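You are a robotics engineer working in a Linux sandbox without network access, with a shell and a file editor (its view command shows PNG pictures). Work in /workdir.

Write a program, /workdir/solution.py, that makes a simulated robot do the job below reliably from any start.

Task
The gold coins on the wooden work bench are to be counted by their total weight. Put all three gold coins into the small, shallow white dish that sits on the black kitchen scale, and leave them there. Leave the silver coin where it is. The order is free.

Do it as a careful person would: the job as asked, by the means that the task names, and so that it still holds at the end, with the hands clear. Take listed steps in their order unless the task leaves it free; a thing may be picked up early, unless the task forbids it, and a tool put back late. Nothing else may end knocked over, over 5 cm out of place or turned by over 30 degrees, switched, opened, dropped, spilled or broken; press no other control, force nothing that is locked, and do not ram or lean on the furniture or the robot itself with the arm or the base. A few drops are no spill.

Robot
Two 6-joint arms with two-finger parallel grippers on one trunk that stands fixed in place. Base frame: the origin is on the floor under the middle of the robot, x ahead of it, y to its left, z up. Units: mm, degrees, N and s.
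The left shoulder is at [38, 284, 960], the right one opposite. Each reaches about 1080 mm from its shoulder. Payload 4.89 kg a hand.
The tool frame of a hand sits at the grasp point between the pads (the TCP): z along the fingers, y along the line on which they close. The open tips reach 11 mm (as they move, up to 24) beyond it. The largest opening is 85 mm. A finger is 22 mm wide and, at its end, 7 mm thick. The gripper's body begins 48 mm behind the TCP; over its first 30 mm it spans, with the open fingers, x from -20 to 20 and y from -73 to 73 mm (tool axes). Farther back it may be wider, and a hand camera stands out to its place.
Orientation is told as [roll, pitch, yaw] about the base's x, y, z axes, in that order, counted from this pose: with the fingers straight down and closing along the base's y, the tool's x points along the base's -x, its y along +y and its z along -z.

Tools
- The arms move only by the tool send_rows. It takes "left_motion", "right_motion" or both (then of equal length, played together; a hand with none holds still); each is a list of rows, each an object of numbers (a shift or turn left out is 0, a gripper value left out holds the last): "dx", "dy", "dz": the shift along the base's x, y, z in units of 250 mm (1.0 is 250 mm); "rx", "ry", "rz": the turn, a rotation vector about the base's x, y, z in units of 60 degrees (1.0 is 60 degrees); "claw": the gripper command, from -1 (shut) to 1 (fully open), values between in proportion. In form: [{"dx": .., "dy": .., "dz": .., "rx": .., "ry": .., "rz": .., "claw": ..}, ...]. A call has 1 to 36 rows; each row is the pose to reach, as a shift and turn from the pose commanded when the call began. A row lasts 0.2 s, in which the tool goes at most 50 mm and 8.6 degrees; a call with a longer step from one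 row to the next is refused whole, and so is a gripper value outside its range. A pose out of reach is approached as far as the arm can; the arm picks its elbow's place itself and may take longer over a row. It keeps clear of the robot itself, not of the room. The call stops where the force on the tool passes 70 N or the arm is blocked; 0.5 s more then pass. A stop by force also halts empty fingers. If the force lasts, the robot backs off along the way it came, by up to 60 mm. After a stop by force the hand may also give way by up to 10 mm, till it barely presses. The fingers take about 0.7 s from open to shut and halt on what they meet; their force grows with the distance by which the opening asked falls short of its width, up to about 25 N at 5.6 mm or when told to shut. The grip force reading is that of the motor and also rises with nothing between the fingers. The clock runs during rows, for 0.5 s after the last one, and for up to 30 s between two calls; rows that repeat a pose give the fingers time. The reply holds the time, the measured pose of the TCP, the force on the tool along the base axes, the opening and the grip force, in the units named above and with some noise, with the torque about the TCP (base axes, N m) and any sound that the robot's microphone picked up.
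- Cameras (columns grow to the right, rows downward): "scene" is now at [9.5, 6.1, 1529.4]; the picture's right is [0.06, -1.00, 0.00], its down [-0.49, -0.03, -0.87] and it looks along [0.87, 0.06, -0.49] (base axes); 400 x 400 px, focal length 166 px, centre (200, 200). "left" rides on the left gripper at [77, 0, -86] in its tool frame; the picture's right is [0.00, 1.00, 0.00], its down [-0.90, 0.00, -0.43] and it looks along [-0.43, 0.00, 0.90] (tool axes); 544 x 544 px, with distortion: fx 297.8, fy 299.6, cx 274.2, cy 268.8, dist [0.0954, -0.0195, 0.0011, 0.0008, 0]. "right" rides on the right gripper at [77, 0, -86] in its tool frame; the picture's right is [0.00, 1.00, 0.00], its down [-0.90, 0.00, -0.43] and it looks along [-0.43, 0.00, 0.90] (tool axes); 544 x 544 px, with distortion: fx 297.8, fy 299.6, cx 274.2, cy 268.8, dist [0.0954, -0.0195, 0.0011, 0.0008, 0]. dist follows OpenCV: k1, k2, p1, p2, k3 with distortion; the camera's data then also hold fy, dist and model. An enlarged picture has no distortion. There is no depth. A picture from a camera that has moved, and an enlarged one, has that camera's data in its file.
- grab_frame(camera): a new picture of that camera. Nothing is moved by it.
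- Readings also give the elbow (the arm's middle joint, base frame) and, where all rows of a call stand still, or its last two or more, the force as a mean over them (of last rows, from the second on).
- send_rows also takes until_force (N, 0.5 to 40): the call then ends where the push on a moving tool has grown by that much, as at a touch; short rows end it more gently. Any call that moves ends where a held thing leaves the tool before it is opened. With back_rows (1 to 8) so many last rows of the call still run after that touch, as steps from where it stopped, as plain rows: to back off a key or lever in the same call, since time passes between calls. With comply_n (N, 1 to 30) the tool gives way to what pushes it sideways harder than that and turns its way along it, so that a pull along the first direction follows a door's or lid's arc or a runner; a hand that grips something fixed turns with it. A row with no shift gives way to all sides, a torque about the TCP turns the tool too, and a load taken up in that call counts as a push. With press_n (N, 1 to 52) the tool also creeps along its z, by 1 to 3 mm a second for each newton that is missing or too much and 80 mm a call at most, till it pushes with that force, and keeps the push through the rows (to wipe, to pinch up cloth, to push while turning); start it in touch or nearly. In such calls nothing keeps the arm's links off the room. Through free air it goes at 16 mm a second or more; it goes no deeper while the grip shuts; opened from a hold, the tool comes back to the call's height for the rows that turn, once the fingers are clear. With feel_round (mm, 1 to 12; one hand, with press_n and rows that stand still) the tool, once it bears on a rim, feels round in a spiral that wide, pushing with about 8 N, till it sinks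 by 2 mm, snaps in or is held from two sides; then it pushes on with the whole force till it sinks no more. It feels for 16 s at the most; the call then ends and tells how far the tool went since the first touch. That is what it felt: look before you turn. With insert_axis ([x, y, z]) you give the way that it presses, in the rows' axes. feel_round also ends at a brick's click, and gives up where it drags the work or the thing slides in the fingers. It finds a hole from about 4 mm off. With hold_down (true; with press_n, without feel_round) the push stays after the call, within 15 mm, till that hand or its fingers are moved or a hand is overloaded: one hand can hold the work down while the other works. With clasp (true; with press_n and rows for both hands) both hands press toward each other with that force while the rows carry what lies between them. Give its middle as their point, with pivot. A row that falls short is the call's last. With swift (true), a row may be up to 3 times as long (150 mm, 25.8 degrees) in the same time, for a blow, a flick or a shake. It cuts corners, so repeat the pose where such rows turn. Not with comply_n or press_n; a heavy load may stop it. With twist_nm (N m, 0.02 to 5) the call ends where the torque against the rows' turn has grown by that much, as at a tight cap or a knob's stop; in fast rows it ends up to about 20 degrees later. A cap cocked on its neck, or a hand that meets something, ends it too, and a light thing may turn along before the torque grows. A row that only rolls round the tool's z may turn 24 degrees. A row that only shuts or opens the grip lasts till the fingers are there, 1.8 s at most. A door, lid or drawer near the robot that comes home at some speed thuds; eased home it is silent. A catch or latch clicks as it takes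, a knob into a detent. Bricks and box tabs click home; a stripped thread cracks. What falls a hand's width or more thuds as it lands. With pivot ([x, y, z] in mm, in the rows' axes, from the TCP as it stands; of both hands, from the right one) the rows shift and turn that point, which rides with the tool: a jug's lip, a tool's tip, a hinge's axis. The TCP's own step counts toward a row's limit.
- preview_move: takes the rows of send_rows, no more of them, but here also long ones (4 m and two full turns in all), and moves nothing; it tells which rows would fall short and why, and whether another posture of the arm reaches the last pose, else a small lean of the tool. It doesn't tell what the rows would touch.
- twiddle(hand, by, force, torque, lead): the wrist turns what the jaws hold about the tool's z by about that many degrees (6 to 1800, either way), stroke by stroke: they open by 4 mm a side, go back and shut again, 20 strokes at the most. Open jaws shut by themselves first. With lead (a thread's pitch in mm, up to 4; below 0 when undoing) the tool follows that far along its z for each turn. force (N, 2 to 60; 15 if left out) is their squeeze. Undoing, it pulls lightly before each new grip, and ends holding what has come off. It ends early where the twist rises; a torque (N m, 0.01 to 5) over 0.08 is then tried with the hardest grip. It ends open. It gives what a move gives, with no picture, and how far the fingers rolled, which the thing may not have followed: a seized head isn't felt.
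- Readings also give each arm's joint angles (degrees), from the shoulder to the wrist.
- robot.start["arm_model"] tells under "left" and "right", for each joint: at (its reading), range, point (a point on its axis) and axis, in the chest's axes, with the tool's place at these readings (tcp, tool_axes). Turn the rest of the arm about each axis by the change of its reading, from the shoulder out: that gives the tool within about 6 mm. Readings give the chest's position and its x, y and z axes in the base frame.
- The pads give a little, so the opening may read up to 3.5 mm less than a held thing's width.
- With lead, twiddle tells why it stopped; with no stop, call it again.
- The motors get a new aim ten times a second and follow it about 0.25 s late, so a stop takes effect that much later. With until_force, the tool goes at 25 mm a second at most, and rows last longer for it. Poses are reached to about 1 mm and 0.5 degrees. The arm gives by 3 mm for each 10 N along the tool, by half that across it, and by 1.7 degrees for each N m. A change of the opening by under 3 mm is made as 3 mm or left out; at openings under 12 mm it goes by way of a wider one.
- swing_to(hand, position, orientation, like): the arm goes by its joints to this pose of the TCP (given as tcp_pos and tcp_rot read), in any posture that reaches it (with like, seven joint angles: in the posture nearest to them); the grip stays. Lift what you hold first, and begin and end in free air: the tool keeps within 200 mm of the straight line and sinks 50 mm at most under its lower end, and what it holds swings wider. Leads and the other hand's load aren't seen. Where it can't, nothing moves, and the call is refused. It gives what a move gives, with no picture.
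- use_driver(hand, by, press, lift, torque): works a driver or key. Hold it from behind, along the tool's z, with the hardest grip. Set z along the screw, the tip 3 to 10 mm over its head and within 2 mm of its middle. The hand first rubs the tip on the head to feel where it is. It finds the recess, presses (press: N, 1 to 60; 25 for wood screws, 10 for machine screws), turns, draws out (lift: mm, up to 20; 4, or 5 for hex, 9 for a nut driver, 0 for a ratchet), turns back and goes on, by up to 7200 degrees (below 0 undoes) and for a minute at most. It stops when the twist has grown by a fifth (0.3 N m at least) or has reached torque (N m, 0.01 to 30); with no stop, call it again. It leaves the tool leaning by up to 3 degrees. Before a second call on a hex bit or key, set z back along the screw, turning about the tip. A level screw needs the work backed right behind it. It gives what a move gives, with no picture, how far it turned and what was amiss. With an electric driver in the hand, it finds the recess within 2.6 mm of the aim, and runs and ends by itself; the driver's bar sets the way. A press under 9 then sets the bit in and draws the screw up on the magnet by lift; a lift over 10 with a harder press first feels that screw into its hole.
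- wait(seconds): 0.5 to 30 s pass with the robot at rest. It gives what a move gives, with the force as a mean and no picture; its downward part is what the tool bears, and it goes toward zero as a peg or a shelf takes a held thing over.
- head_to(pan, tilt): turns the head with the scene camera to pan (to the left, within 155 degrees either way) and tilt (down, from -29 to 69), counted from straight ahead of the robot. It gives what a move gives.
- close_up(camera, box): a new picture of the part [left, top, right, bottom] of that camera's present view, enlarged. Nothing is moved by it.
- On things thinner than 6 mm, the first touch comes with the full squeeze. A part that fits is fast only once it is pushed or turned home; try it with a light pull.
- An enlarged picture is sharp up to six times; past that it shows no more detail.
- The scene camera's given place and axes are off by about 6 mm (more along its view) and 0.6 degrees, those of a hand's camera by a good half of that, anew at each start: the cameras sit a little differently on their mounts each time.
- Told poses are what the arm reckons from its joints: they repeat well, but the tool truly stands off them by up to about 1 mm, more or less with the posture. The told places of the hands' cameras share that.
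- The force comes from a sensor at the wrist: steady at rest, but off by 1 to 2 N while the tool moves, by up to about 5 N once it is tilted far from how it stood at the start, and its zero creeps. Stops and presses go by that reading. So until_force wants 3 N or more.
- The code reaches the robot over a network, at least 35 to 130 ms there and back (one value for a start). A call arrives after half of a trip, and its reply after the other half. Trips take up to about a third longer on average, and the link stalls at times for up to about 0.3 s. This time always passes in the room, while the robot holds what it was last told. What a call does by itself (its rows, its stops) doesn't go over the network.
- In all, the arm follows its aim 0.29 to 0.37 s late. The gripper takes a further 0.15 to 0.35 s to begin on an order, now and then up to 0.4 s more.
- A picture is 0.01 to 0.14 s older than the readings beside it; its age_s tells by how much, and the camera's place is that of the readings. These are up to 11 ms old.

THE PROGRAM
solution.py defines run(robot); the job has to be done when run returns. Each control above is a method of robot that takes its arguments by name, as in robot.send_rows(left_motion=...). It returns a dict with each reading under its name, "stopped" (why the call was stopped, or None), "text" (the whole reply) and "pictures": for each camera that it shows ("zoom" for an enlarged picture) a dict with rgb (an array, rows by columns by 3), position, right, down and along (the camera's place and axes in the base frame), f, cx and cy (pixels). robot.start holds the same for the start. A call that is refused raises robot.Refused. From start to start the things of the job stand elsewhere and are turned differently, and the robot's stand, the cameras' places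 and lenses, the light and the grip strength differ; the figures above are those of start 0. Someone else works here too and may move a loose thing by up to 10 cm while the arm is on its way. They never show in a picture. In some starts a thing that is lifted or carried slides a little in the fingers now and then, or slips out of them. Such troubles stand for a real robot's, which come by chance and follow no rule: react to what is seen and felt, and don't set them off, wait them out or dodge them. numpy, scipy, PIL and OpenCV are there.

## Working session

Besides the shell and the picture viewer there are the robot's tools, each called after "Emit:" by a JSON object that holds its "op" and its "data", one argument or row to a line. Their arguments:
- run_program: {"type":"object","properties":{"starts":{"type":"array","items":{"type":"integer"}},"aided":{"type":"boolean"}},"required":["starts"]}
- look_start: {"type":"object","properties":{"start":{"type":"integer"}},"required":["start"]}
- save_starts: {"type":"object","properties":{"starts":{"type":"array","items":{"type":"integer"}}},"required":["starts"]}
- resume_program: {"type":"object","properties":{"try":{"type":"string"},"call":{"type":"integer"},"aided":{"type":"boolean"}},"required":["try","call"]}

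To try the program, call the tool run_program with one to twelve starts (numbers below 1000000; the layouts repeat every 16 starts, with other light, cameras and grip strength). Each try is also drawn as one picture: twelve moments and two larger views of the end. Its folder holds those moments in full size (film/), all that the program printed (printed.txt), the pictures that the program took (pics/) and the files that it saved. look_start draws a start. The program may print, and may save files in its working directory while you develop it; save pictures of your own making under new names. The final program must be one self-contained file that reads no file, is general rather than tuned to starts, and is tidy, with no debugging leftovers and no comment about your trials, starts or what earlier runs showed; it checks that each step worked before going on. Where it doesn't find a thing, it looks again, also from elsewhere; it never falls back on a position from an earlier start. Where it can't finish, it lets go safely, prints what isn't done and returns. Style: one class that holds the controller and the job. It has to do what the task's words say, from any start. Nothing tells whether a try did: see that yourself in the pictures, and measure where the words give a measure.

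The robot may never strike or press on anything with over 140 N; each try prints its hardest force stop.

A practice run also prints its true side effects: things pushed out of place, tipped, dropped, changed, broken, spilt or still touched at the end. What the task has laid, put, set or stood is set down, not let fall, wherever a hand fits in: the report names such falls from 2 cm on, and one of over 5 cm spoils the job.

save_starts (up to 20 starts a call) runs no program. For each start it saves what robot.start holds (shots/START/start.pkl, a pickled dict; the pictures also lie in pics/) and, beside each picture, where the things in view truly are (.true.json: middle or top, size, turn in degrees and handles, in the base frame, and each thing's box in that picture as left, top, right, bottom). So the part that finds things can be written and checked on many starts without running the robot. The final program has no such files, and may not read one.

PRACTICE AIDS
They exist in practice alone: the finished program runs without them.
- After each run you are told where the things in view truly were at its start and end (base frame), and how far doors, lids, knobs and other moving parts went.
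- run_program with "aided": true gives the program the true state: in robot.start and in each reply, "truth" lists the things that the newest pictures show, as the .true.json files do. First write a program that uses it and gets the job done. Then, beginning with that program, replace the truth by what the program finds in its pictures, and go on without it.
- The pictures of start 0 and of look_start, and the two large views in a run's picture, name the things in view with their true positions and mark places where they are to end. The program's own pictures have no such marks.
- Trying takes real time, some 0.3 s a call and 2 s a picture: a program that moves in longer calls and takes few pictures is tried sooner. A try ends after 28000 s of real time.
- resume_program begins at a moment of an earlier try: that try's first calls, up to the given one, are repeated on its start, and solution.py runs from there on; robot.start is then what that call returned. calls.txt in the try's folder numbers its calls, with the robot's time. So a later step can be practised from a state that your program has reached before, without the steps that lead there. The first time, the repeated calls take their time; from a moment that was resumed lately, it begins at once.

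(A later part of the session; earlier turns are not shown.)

View /tmp/a.png

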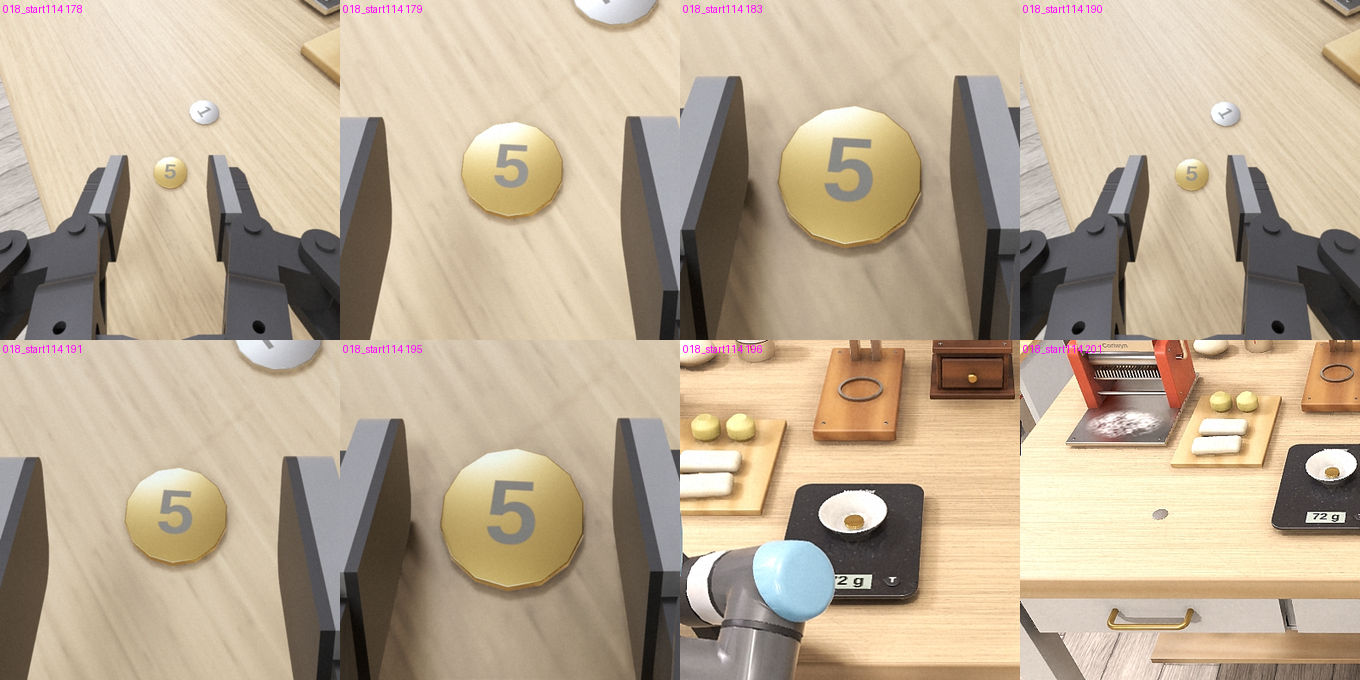

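```bash
cd /workdir && cat > solution.py <<'EOF'
def run(robot):
    s = robot.start
    print(s["text"][:900])
    r = robot.close_up(camera="left", box=[180, 220, 370, 410])
    r = robot.wait(seconds=1)
    print({k: r[k] for k in ("left_finger_gap", "left_finger_force", "left_tcp_pos")})
EOF
```

```text
(no output)
```

Emit:
{"op": "resume_program", "data": {
  "try": "018_start114",
  "call": 169,
  "aided": true
}}

```text
start 114: the program ran to its end; ended at 272 s after 2 calls; force stops 0; side effects: coin is still touched; picture: runs/019_start114/film.png
truly, at the start (base frame, mm): coin middle [745.0, -63.0, 801.0], turned 90.0 degrees; cake dish top [870.0, 149.0, 822.0], turned -90.0 degrees; coin middle [739.0, 386.0, 801.0], turned -33.0 degrees; coin middle [869.0, -95.0, 801.0], turned 131.0 degrees
truly, at the end (base frame, mm): coin middle [869.0, 149.0, 825.0], turned -171.0 degrees; cake dish top [870.0, 149.0, 822.0], turned -90.0 degrees; coin middle [739.0, 386.0, 814.0], turned -33.0 degrees; coin middle [790.0, 419.0, 801.0], turned -90.0 degrees; pastry tool drawer middle [846.0, 428.0, 667.0], slid to 0.0 (shut 0.0, open 328.0); stiff noodle dough bar middle [950.0, 360.0, 821.0], turned -86.0 degrees; kitchen scale middle [850.0, 149.0, 809.0], turned -90.0 degrees; sauce dish middle [870.0, 149.0, 830.0], turned -90.0 degrees; stiff noodle dough bar middle [1005.0, 360.0, 821.0], turned -91.0 degrees; kitchen scale tare button middle [764.0, 94.0, 819.0], slid to -0.0 (shut 0.0, open 2.0); pastry board middle [1020.0, 355.0, 806.0], turned -90.0 degrees; chilled bean paste portion middle [1080.0, 380.0, 828.0], turned -90.0 degrees; chilled bean paste portion middle [1080.0, 330.0, 828.0], turned -90.0 degrees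; noodle press crank middle [1120.0, 514.0, 915.0], turned to 0.0 degrees (shut 0.0, open 360.0); tea spoon drawer middle [846.0, 0.0, 667.0], slid to 0.0 (shut 0.0, open 328.0); noodle press middle [1095.0, 550.0, 875.0], turned -90.0 degrees
truly, parts that move: kitchen scale tare button slides from 0 (shut) to 2 (open) mm: -0 at the start, -0 to -0 on the way, -0 at the end; tea spoon drawer slides from 0 (shut) to 328 (open) mm: 0 at the start, 0 to 0 on the way, 0 at the end; cake press lever turns from 0 (shut) to 44 (open) degrees: -0 at the start, -0 to -0 on the way, -0 at the end; pastry tool drawer slides from 0 (shut) to 328 (open) mm: 0 at the start, 0 to 0 on the way, 0 at the end; cup sealer power switch turns from -10 (shut) to 10 (open) degrees: -10 at the start, -10 to -10 on the way, -10 at the end; cup sealer lever turns from 0 (shut) to 44 (open) degrees: -0 at the start, -0 to -0 on the way, -0 at the end; sesame mill drawer slides from 0 (shut) to 74 (open) mm: 0 at the start, 0 to 0 on the way, 0 at the end; clip drawer slides from 0 (shut) to 328 (open) mm: 0 at the start, 0 to 0 on the way, 0 at the end
time_s: 270.4
left_tcp_pos: [731.5, 373.9, 834.9]
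left_tcp_rot: [0.1, 59.9, -120.1]
left_force: [-0.9, 0.7, -0.8]
left_wrist_torque: [0.12, -0.1, -0.15]
left_finger_gap: 24.8
left_finger_force: 0.2
left_joint angles: [9.2, 48.0, 0.0, 102.3, 182.2, 143.8, -127.5]
left_elbow: [371.1, 363.0, 1243.9]
right_tcp_pos: [449.6, -388.8, 1102.6]
right_tcp_rot: [0.2, 0.0, -90.2]
right_force: [0.2, 0.2, -0.7]
right_wrist_torque: [-0.04, 0.03, -0.01]
right_finger_gap: 34.4
right_finger_force: 0.1
right_joint angles: [-15.5, -17.1, 0.0, 110.3, 93.4, 89.9, 74.7]
right_elbow: [-57.8, -380.0, 1366.0]
left joints allow a turn about the tool's z of: [40.0, -300.0]
chest position: [0.0, 0.0, 959.9]
chest axes: [[1.0, 0.0, 0.0], [0.0, 1.0, 0.0], [0.0, 0.0, 1.0]]
head pan, tilt: [0.1, 41.9]
{'left_finger_gap': 24.8, 'left_finger_force': 37.4, 'left_tcp_pos': [731.6, 373.9, 834.8]}
```

```bash
cd /workdir && cat dev/mk.sh && wc dev/core.py && cat dev/core.py | sed -n 1,420p
```

```text
#!/bin/bash
cd /workdir
if [ -z "$1" ]; then cat dev/core.py dev/trace.py > solution.py; else (cat dev/core.py dev/trace.py; sed "s/__KINDS__/'$1'.split(',')/" dev/drop.py) > solution.py; fi
python3 -c "import solution"
  824  5049 44281 dev/core.py
"""Put the three gold coins into the dish on the kitchen scale.

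The head camera maps the bench before every coin. A hand camera, calibrated on its own finger
pads, then measures the coin, which is pinched by its edge with the hand leaning low over the
bench, carried low and set down in the dish. A coin with no room around it is first slid free.

Lengths are in mm and angles in degrees. A hand's pose is [x, y, z, heading, lean]: the place of
the fingers' lower corner, the way they point seen from above, and their angle from the vertical.
"""
import cv2
import numpy as np
from scipy import ndimage, optimize, signal
from scipy.spatial.transform import Rotation

# The things of the job.
GOLD_COINS = 3
COIN_RADIUS, COIN_HEIGHT = 12.4, 2.0
DISH_RADIUS, DISH_HEIGHT, DISH_FLOOR = 42.0, 24.0, 4.0
SCALE_HALF, SCALE_CORNER, SCALE_HEIGHT = np.array([110.0, 85.0]), 14.0, 18.0
BUTTON_PLACE, BUTTON_RADIUS, BUTTON_HEIGHT = np.array([-86.0, -55.0]), 9.0, 3.0
DISPLAY_PLACE, DISPLAY_HALF = np.array([-84.0, 0.0]), np.array([12.0, 30.0])
USUAL_BENCH_HEIGHT, CLUTTER_HEIGHT = 800.0, 150.0

# The hands.
HANDS = ("left", "right")
INWARD = {"left": -1.0, "right": 1.0}
TOOL_DOWN = np.diag([-1.0, 1.0, -1.0])
TIP = np.array([-11.0, 0.0, 23.4])
PAD_TOP, PAD_FRONT, PAD_BACK, PAD_RUBBER, PAD_THICK = 10.2, 21.3, -13.4, 2.0, 7.2
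OPEN_GAP, RELEASE_GAP = 34.0, 29.5
PINCH_LEANS, SLIDE_LEANS, PLACE_LEAN = (60.0, 57.0, 54.0), (15.0, 30.0, 45.0, 54.0), 50.0
PINCH_OVERSHOOT = 1.0
TOUCH_FORCE, GUARD_FORCE = 3.0, 6.0
LEAST_ROOM, FARTHEST = 3.0, 1080.0
MAX_ROUNDS, MAX_TRIES = 20, 5

# The map of the bench, and the mix of log colours that gives brightness, yellowness and redness.
MAP_CELL = 2.0
MAP = np.stack(np.meshgrid(np.arange(450, 1170, MAP_CELL), np.arange(-660, 660, MAP_CELL), indexing="ij"), -1)
TONES = np.array([[1 / 3, 0.5, 1.0], [1 / 3, 0.5, -1.0], [1 / 3, -1.0, 0.0]], np.float32)
UP = np.array([0.0, 0.0, 1.0])

# How much of a circle has to show in a picture.
CLEAR_RING, PART_HIDDEN_RING = 0.52, 0.28


class CoinJob:
    def __init__(self, robot):
        self.robot = robot
        self.state = robot.start
        self.arms = {hand: self.arm_sizes(hand) for hand in HANDS}
        self.mounts = {hand: self.camera_mount(hand) for hand in HANDS}
        self.offsets = {camera: np.zeros(3) for camera in ("scene", *HANDS)}
        self.calibrated = set()
        self.shapes = {gap: self.hand_shape(gap) for gap in (0.0, OPEN_GAP)}
        self.head = None
        self.bench = USUAL_BENCH_HEIGHT
        self.free = self.clutter_distance = None
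        self.scale = self.scale_axes = self.dish = None
        self.gold, self.silver = [], []
        self.readings, self.tried = [], []
        self.weighed = self.set_down = 0

    # ------------------------------------------------------------------ the job

    def run(self):
        for _ in range(MAX_ROUNDS):
            try:
                self.clear_hands()
                self.survey()
                coins = self.worth_trying(self.gold)
                if not coins:
                    break
                self.fetch(min(coins, key=lambda coin: (self.tries_at(coin), np.linalg.norm(coin[:2] - self.dish))))
            except (RuntimeError, self.robot.Refused) as trouble:
                self.say(f"Setback: {trouble}")
        try:
            self.clear_hands()
        except (RuntimeError, self.robot.Refused) as trouble:
            self.say(f"Not done: the hands are not parked: {trouble}")
        if self.gold or self.weighed < GOLD_COINS:
            self.say(f"Not done: {len(self.gold)} gold coins were last seen outside the dish, "
                     f"and the scale has shown the weight of {self.weighed}.")
        else:
            self.say("Done: all three gold coins are in the dish.")

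    def say(self, text):
        print(f"[{self.state['time_s']:.0f} s] {text}")

    def tries_at(self, coin):
        return sum(np.linalg.norm(coin[:2] - place[:2]) < 8 for place in self.tried)

    def worth_trying(self, coins):
        return [coin for coin in coins if self.tries_at(coin) < MAX_TRIES]

    def survey(self):
        """Map the bench, find the gold coins that lie outside the dish and read the scale."""
        if self.head is None:
            self.register()
        views = self.overview()
        if not self.find_scale(views):
            self.head = None
            raise RuntimeError("the scale with its dish is not in view")
        self.map_bench(views)
        self.weighed = self.count_on_scale(views)
        if not self.worth_trying(self.gold) and min(self.weighed, self.set_down) < GOLD_COINS:
            self.gold += self.search_with_hands()

    def overview(self):
        return [self.picture("scene", np.array([800.0, y, self.bench]), 275) for y in (370, 0, -370)]

    def register(self):
        """Find the dish, measure it with a hand camera and correct the head camera and the bench's height by it."""
        for pan, tilt in ((0, 42), (15, 48), (-15, 36)):
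            self.state = self.robot.head_to(pan=pan, tilt=tilt)
            self.head = self.robot.grab_frame(camera="scene")["pictures"]["scene"]
            self.offsets["scene"] = np.zeros(3)
            views = self.overview()
            size = self.find_scale(views)
            if not size:
                continue
            camera = views[0]["place"]
            ray = self.rim - camera
            self.map_bench(views)
            coin = min(self.gold, key=lambda coin: np.linalg.norm(coin[:2] - self.dish), default=self.dish)
            rim = self.measure_dish(sorted(HANDS, key=lambda hand: INWARD[hand] * coin[1]), camera + ray / size)
            if rim is not None:
                self.bench = rim[2] - DISH_HEIGHT - SCALE_HEIGHT
                sight = ray * np.linalg.norm(rim - camera) / np.linalg.norm(ray)
                self.offsets["scene"] = views[0]["axes"] @ (rim - camera - sight)
                return
        self.head = None
        raise RuntimeError("the scale with its dish was not found")

    def measure_dish(self, hands, rim):
        """The middle of the dish's rim as a hand camera sees it, or None."""
        for hand in hands:
            pose = self.place_pose(hand, rim, self.side(hand))
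            if pose is None:
                continue
            self.travel(hand, self.look_pose(pose, 75), OPEN_GAP)
            self.calibrate(hand)
            view = self.picture(hand, rim, 110)
            ring = self.find_ring([view], rim, DISH_RADIUS, 60, PART_HIDDEN_RING)
            self.park(hand)
            if ring:
                return view["place"] + (ring[0] - view["place"]) / ring[1]
        return None

    def search_with_hands(self):
        """Look for gold coins from above, where the head camera may have missed them."""
        for hand in HANDS:
            over_dish = self.place_pose(hand, self.rim, self.side(hand))
            poses = [np.array([700.0, -INWARD[hand] * 240, self.bench + 310, 180.0, -8.0])]
            if over_dish is not None:
                poses.insert(0, self.look_pose(over_dish, 110))
            for pose in poses:
                self.travel(hand, pose, 85.0)
                tcp, axes = self.tool(hand)
                view = self.picture(hand, tcp + 200 * axes[:, 2], 1000)
                coins = [coin for coin in self.worth_trying(self.gold_outside([view])) if self.beside_scale(coin[:2]) < -20
                         or self.find_ring([view], coin + COIN_HEIGHT * UP, COIN_RADIUS, 10, CLEAR_RING)]
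                if coins:
                    return coins
            self.park(hand)
        return []

    def fetch(self, coin):
        """Bring a coin to the dish, or first make room for the fingers around it."""
        stubborn = self.tries_at(coin) % 3 == 2
        self.tried.append(coin)
        hand, pose, _ = self.plan_pinch(coin)
        coin, flat = self.inspect(hand, pose, coin)
        hand, pose, room = self.plan_pinch(coin, near=(hand, pose))
        if flat and room >= LEAST_ROOM and not stubborn:
            self.pinch(hand, pose, coin)
            self.deliver(hand)
        elif np.linalg.norm(coin[:2] - self.dish) < DISH_RADIUS + (5 if flat else 18):
            self.nudge_dish(coin, (hand, pose))
        else:
            self.slide(coin, (hand, pose))

    def inspect(self, hand, pose, coin):
        """Look at a coin from close by: where it is, and whether it lies flat."""
        for other in HANDS:
            if other != hand:
                self.park(other)
        self.travel(hand, self.look_pose(pose, 70), OPEN_GAP)
        self.calibrate(hand)
        view = self.picture(hand, coin, 130)
        if np.linalg.norm(coin[:2] - self.dish) < 100:
            rim = self.find_ring([view], self.rim, DISH_RADIUS, 15, PART_HIDDEN_RING)
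            if rim and abs(rim[1] - 1) < 0.04:
                self.dish = rim[0][:2]
        measured = self.measure_coin(hand, coin, 20)
        if measured is not None:
            return measured, True
        spots = [spot for spot in self.gold_outside([view]) if np.linalg.norm((spot - coin)[:2]) < 20]
        if not spots:
            raise RuntimeError("the coin is not where it was seen")
        return spots[0], False

    def measure_coin(self, hand, coin, search):
        """The point that a flat coin near the given one rests on, or None."""
        top = coin + COIN_HEIGHT * UP
        ring = self.find_ring([self.picture(hand, top, search + 22)], top, COIN_RADIUS, search, CLEAR_RING)
        if ring is None or abs(ring[1] - 1) > 0.045:
            return None
        if any(np.linalg.norm(ring[0] - other) < np.linalg.norm(ring[0] - coin) for other in self.other_coins(coin)):
            return None
        return ring[0] - COIN_HEIGHT * UP

    def pinch(self, hand, pose, coin):
        """Stand the open fingers down on either side of a coin, close them and lift it."""
        self.approach(hand, pose, OPEN_GAP)
        for _ in range(3):
            self.touch_down(hand, pose, 6)
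            standing = self.pose(hand)
            if standing[2] > pose[2] + 4:
                raise RuntimeError("the fingers met something above the coin")
            coin = self.measure_coin(hand, coin, 8)
            if coin is None:
                raise RuntimeError("the coin is not between the fingers")
            ahead = self.direction(pose[3])
            pose = np.array([*(coin + PINCH_OVERSHOOT * ahead), *pose[3:]])
            error = (pose - standing)[:3]
            if abs(error @ ahead) < 0.9 and abs(error @ np.cross(UP, ahead)) < 1.5:
                break
            self.move(hand, [standing + [0, 0, 4, 0, 0], [*pose[:2], standing[2] + 4, *pose[3:]]], step=4)
        rim = self.find_ring([self.picture("scene", self.rim, 170)], self.rim, DISH_RADIUS, 110, CLEAR_RING)
        if rim and abs(rim[1] - 1) < 0.08 and np.linalg.norm(rim[0] - self.rim) > 10:
            raise RuntimeError("the dish has been moved")
        self.grip(hand, 0.0)
        self.move(hand, self.pose(hand) + [0, 0, 14, 0, 0], step=5)
        if not self.holds_coin(hand):
            raise RuntimeError("the pinch missed the coin")

    def deliver(self, hand):
        """Carry the held coin to the dish and set it down in it."""
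        floor = self.scale_top + DISH_FLOOR
        start = self.pose(hand)
        pose = self.place_pose(hand, np.append(self.dish, floor), start[3])
        if pose is None:
            raise RuntimeError("the dish is out of this hand's reach")
        rim = None
        if self.move(hand, self.low_way(hand, start, pose), step=30, check=False):
            rim = self.find_ring([self.picture(hand, self.rim, 80)], self.rim, DISH_RADIUS, 25, PART_HIDDEN_RING)
        if not self.holds_coin(hand):
            raise RuntimeError("the coin slipped out of the fingers")
        if rim is None:
            self.move(hand, self.low_way(hand, self.pose(hand), start), step=30)
            raise RuntimeError("the dish is not where it was seen")
        pose[:2] = self.dish = rim[0][:2]
        if self.move(hand, [[*pose[:2], *self.pose(hand)[2:]], pose + [0, 0, 18, 0, 0]], step=10, check=False):
            pile = COIN_HEIGHT * min(self.weighed, GOLD_COINS - len(self.gold))
            self.move(hand, pose + [0, 0, pile + 3.5, 0, 0], step=2.5, check=False, until_force=TOUCH_FORCE)
        if not self.holds_coin(hand):
            raise RuntimeError("the coin slipped out of the fingers over the dish")
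        self.grip(hand, RELEASE_GAP)
        self.move(hand, self.pose(hand) + [0, 0, 60, 0, 0], step=15)
        self.set_down += 1
        self.say("Set a gold coin down in the dish.")

    def nudge_dish(self, coin, near):
        """Push the dish a finger's width away from a coin that leans on it or lies under its rim."""
        outward = np.append(coin[:2] - self.dish, 0) / np.linalg.norm(coin[:2] - self.dish)
        beside = np.append(self.dish, self.scale_top) + (DISH_RADIUS + 20) * outward
        hand, pose, room = self.plan_pinch(beside, near)
        if room < LEAST_ROOM:
            raise RuntimeError("there is no room to reach the coin")
        pose[2] += 8
        self.approach(hand, pose, OPEN_GAP)
        self.move(hand, [pose, pose - [*(min(room, 14) + 18) * outward, 0, 0], pose], step=4, until_force=GUARD_FORCE)
        self.say("Nudged the dish away from a coin.")

    def slide(self, coin, near):
        """Draw a coin into the open with the shut fingertips on top of it."""
        hand, pose, way = self.plan_slide(coin, near)
        self.approach(hand, pose + [0, 0, 10, 0, 0], 0.0)
        self.touch_down(hand, pose, 4)
        pressing = self.pose(hand) - [0, 0, 1.2, 0, 0]
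        self.move(hand, [pressing, [*(pressing[:2] + way), pose[2] - 1.2, *pose[3:]]], step=3)
        self.move(hand, self.pose(hand) + [0, 0, 15, 0, 0], step=5)
        self.say("Slid a coin into the open.")

    def clear_hands(self):
        """Set down whatever is held, and park both hands out of the head camera's way."""
        for hand in HANDS:
            if self.holds_coin(hand):
                pose = self.pose(hand)
                self.touch_down(hand, np.array([*pose[:2], self.bench, *pose[3:]]), 4)
                self.grip(hand, RELEASE_GAP)
            self.park(hand)

    # ------------------------------------------------------------------ seeing

    def camera_mount(self, hand):
        """Place and axes of a hand's camera in its tool frame."""
        lens = self.robot.start["pictures"][hand]
        tcp, axes = self.tool(hand)
        return (lens["position"] - tcp) @ axes, self.camera_axes(lens) @ axes

    @staticmethod
    def camera_axes(lens):
        return np.array([lens["right"], lens["down"], lens["along"]])

    def picture(self, camera, point, reach):
        """An enlarged picture of what lies within reach of a point."""
        if camera == "scene":
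            place, axes = self.head["position"], self.camera_axes(self.head)
        else:
            tcp, tool = self.tool(camera)
            place, axes = tcp + tool @ self.mounts[camera][0], self.mounts[camera][1] @ tool.T
        lens = self.robot.start["pictures"][camera]
        size = len(lens["rgb"])
        ray = axes @ (point - place) - self.offsets[camera]
        half = int(np.clip(lens["f"] * reach / ray[2], size / 12, size / 2 - 2))
        column, row = np.clip(lens["f"] * ray[:2] / ray[2] + [lens["cx"], lens["cy"]], half, size - half)
        box = [int(column) - half, int(row) - half, int(column) + half, int(row) + half]
        reply = self.robot.close_up(camera=camera, box=box)
        self.state = {**self.state, **reply}
        return self.view(camera, reply["pictures"]["zoom"])

    def view(self, camera, picture):
        axes = self.camera_axes(picture)
        return {"colour": np.log(picture["rgb"].astype(np.float32) + 20), "axes": axes,
                "place": picture["position"] + self.offsets[camera] @ axes,
                "f": picture["f"], "middle": np.array([picture["cx"], picture["cy"]])}

    @staticmethod
    def project(view, points):
        rays = (points - view["place"]) @ view["axes"].T
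        return (view["f"] * rays[..., :2] / np.maximum(rays[..., 2:], 1.0) + view["middle"]).astype(np.float32)

    def sample(self, views, points):
        """Log colours at a grid of points, each from the view that has it most central, and which are seen."""
        colours = np.zeros((*points.shape[:2], 3), np.float32)
        best = np.full(points.shape[:2], -np.inf)
        for view in views:
            pixels = self.project(view, points)
            margin = np.minimum(pixels, len(view["colour"]) - 1 - pixels).min(-1)
            found = cv2.remap(view["colour"], pixels, None, cv2.INTER_LINEAR, borderMode=cv2.BORDER_REPLICATE)
            colours[margin > best] = found[margin > best]
            best = np.maximum(best, margin)
        return colours, best > 0

    @staticmethod
    def level(places, height):
        return np.concatenate([places, np.full((*places.shape[:-1], 1), height)], -1)

    def raised(self, view, places, height):
        """Where things at this height truly are that a view shows at these places of the bench."""
        camera = view["place"]
        return camera[:2] + (places - camera[:2]) * (camera[2] - height) / (camera[2] - self.bench)

    def find_ring(self, views, guess, radius, search, least_votes):
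        """Fit a level circle near a guess: its middle at the guess's height and its size factor, or None."""
        cell = radius / 16
        steps = np.arange(-int(search / cell) - 21, int(search / cell) + 22) * cell
        offsets = np.stack(np.meshgrid(steps, steps, indexing="ij"), -1)
        patch = cv2.GaussianBlur(self.sample(views, guess + self.level(offsets, 0.0))[0], (0, 0), 1.0)
        edges = ((np.gradient(patch, axis=0) + 1j * np.gradient(patch, axis=1)) ** 2).sum(-1)
        edges /= abs(edges) + 0.02 ** 2
        spokes = np.arange(-21, 22)[:, None] + 1j * np.arange(-21, 22)
        sizes, votes = (0.9, 1.0, 1.1), []
        for size in sizes:
            ring = np.exp(-(abs(spokes) - 16 * size) ** 2 / 1.5 - 2j * np.angle(spokes))
            votes.append(signal.fftconvolve(edges, ring / abs(ring).sum(), mode="same").real)
        votes = np.array(votes) * (np.linalg.norm(offsets, axis=-1) <= search)
        size, *place = np.unravel_index(votes.argmax(), votes.shape)
        circle = np.append(guess[:2] + offsets[tuple(place)], radius * sizes[size])

        angles = np.linspace(0, 2 * np.pi, 72, endpoint=False)
        outward = np.column_stack([np.cos(angles), np.sin(angles)])
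        for band in (0.14, 0.07):
            radii = circle[2] + radius * np.linspace(-band, band, 29)
            colours, seen = self.sample(views, self.level(circle[:2] + outward[:, None] * radii[:, None], guess[2]))
            slopes = ndimage.gaussian_filter1d(colours, 0.28 / band, axis=1, order=1, mode="nearest")
            slopes = np.linalg.norm(slopes, axis=-1) * 14 / band
            rim = circle[:2] + outward * radii[slopes.argmax(1), None]
            sharp = (slopes.max(1) > 0.8) & seen.all(1)
            fit = optimize.least_squares(lambda c: (np.linalg.norm(rim - c[:2], axis=1) - c[2]) * sharp,
                                         circle, loss="cauchy", f_scale=0.02 * radius)
            circle = fit.x
        support = np.mean(sharp & (abs(fit.fun) < 0.035 * radius))
        self.last_ring = (votes.max(), support, circle[2] / radius)  # DEV
        if votes.max() < least_votes or support < 0.5 or abs(circle[2] / radius - 1) > 0.18:
            return None
        return np.append(circle[:2], guess[2]), circle[2] / radius

    def tones(self, views):
        """Brightness, yellowness and redness of the map's cells against the bare bench, and which cells are bare."""
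        colours, seen = self.sample(views, self.level(MAP, self.bench))
        tones = colours @ TONES
        slopes = np.array(np.gradient(cv2.GaussianBlur(tones[..., :2], (0, 0), 1.5), axis=(0, 1))) / [0.05, 0.016]
        smooth = ndimage.binary_opening(seen & (np.sum(slopes ** 2, axis=(0, 3)) < 1), iterations=2)
        regions, count = ndimage.label(smooth)
        if not count:
            raise RuntimeError("the bench is not in view")
        bare = regions == 1 + ndimage.sum_labels(np.exp(tones[..., 0]), regions, np.arange(count) + 1).argmax()
        return (cv2.GaussianBlur(tones, (0, 0), 1.0) - np.median(tones[bare], 0)) * seen[..., None], bare

    def find_scale(self, views):
        """Find the black scale and the rim of the dish on it; returns the rim's size factor, or None."""
        tones, _ = self.tones(views)
        black = ndimage.binary_opening((tones[..., 0] < -0.65) & (tones[..., 1] < 0), iterations=2)
        outlines = cv2.findContours(black.astype(np.uint8), cv2.RETR_EXTERNAL, cv2.CHAIN_APPROX_SIMPLE)[0]
        for outline in sorted(outlines, key=cv2.contourArea, reverse=True):
            corners = MAP[0, 0] + cv2.boxPoints(cv2.minAreaRect(outline))[:, ::-1] * MAP_CELL
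            corners = self.raised(views[0], corners, self.scale_top)
            across, along = sorted((corners[1] - corners[0], corners[2] - corners[1]), key=np.linalg.norm)
            sides = np.linalg.norm([along, across], axis=1)
            if np.any(abs(sides / (2 * SCALE_HALF) - 1) > 0.25):
                continue
            along *= np.sign(along[0]) / sides[0]
            middle = corners.mean(0) + along * (sides[0] / 2 - SCALE_HALF[0])
            rim = self.find_ring(views, np.append(middle, self.rim_height), DISH_RADIUS, 100, CLEAR_RING)
            if rim:
                self.scale, self.scale_axes = middle, np.array([along, [-along[1], along[0]]])
                self.dish = rim[0][:2]
```

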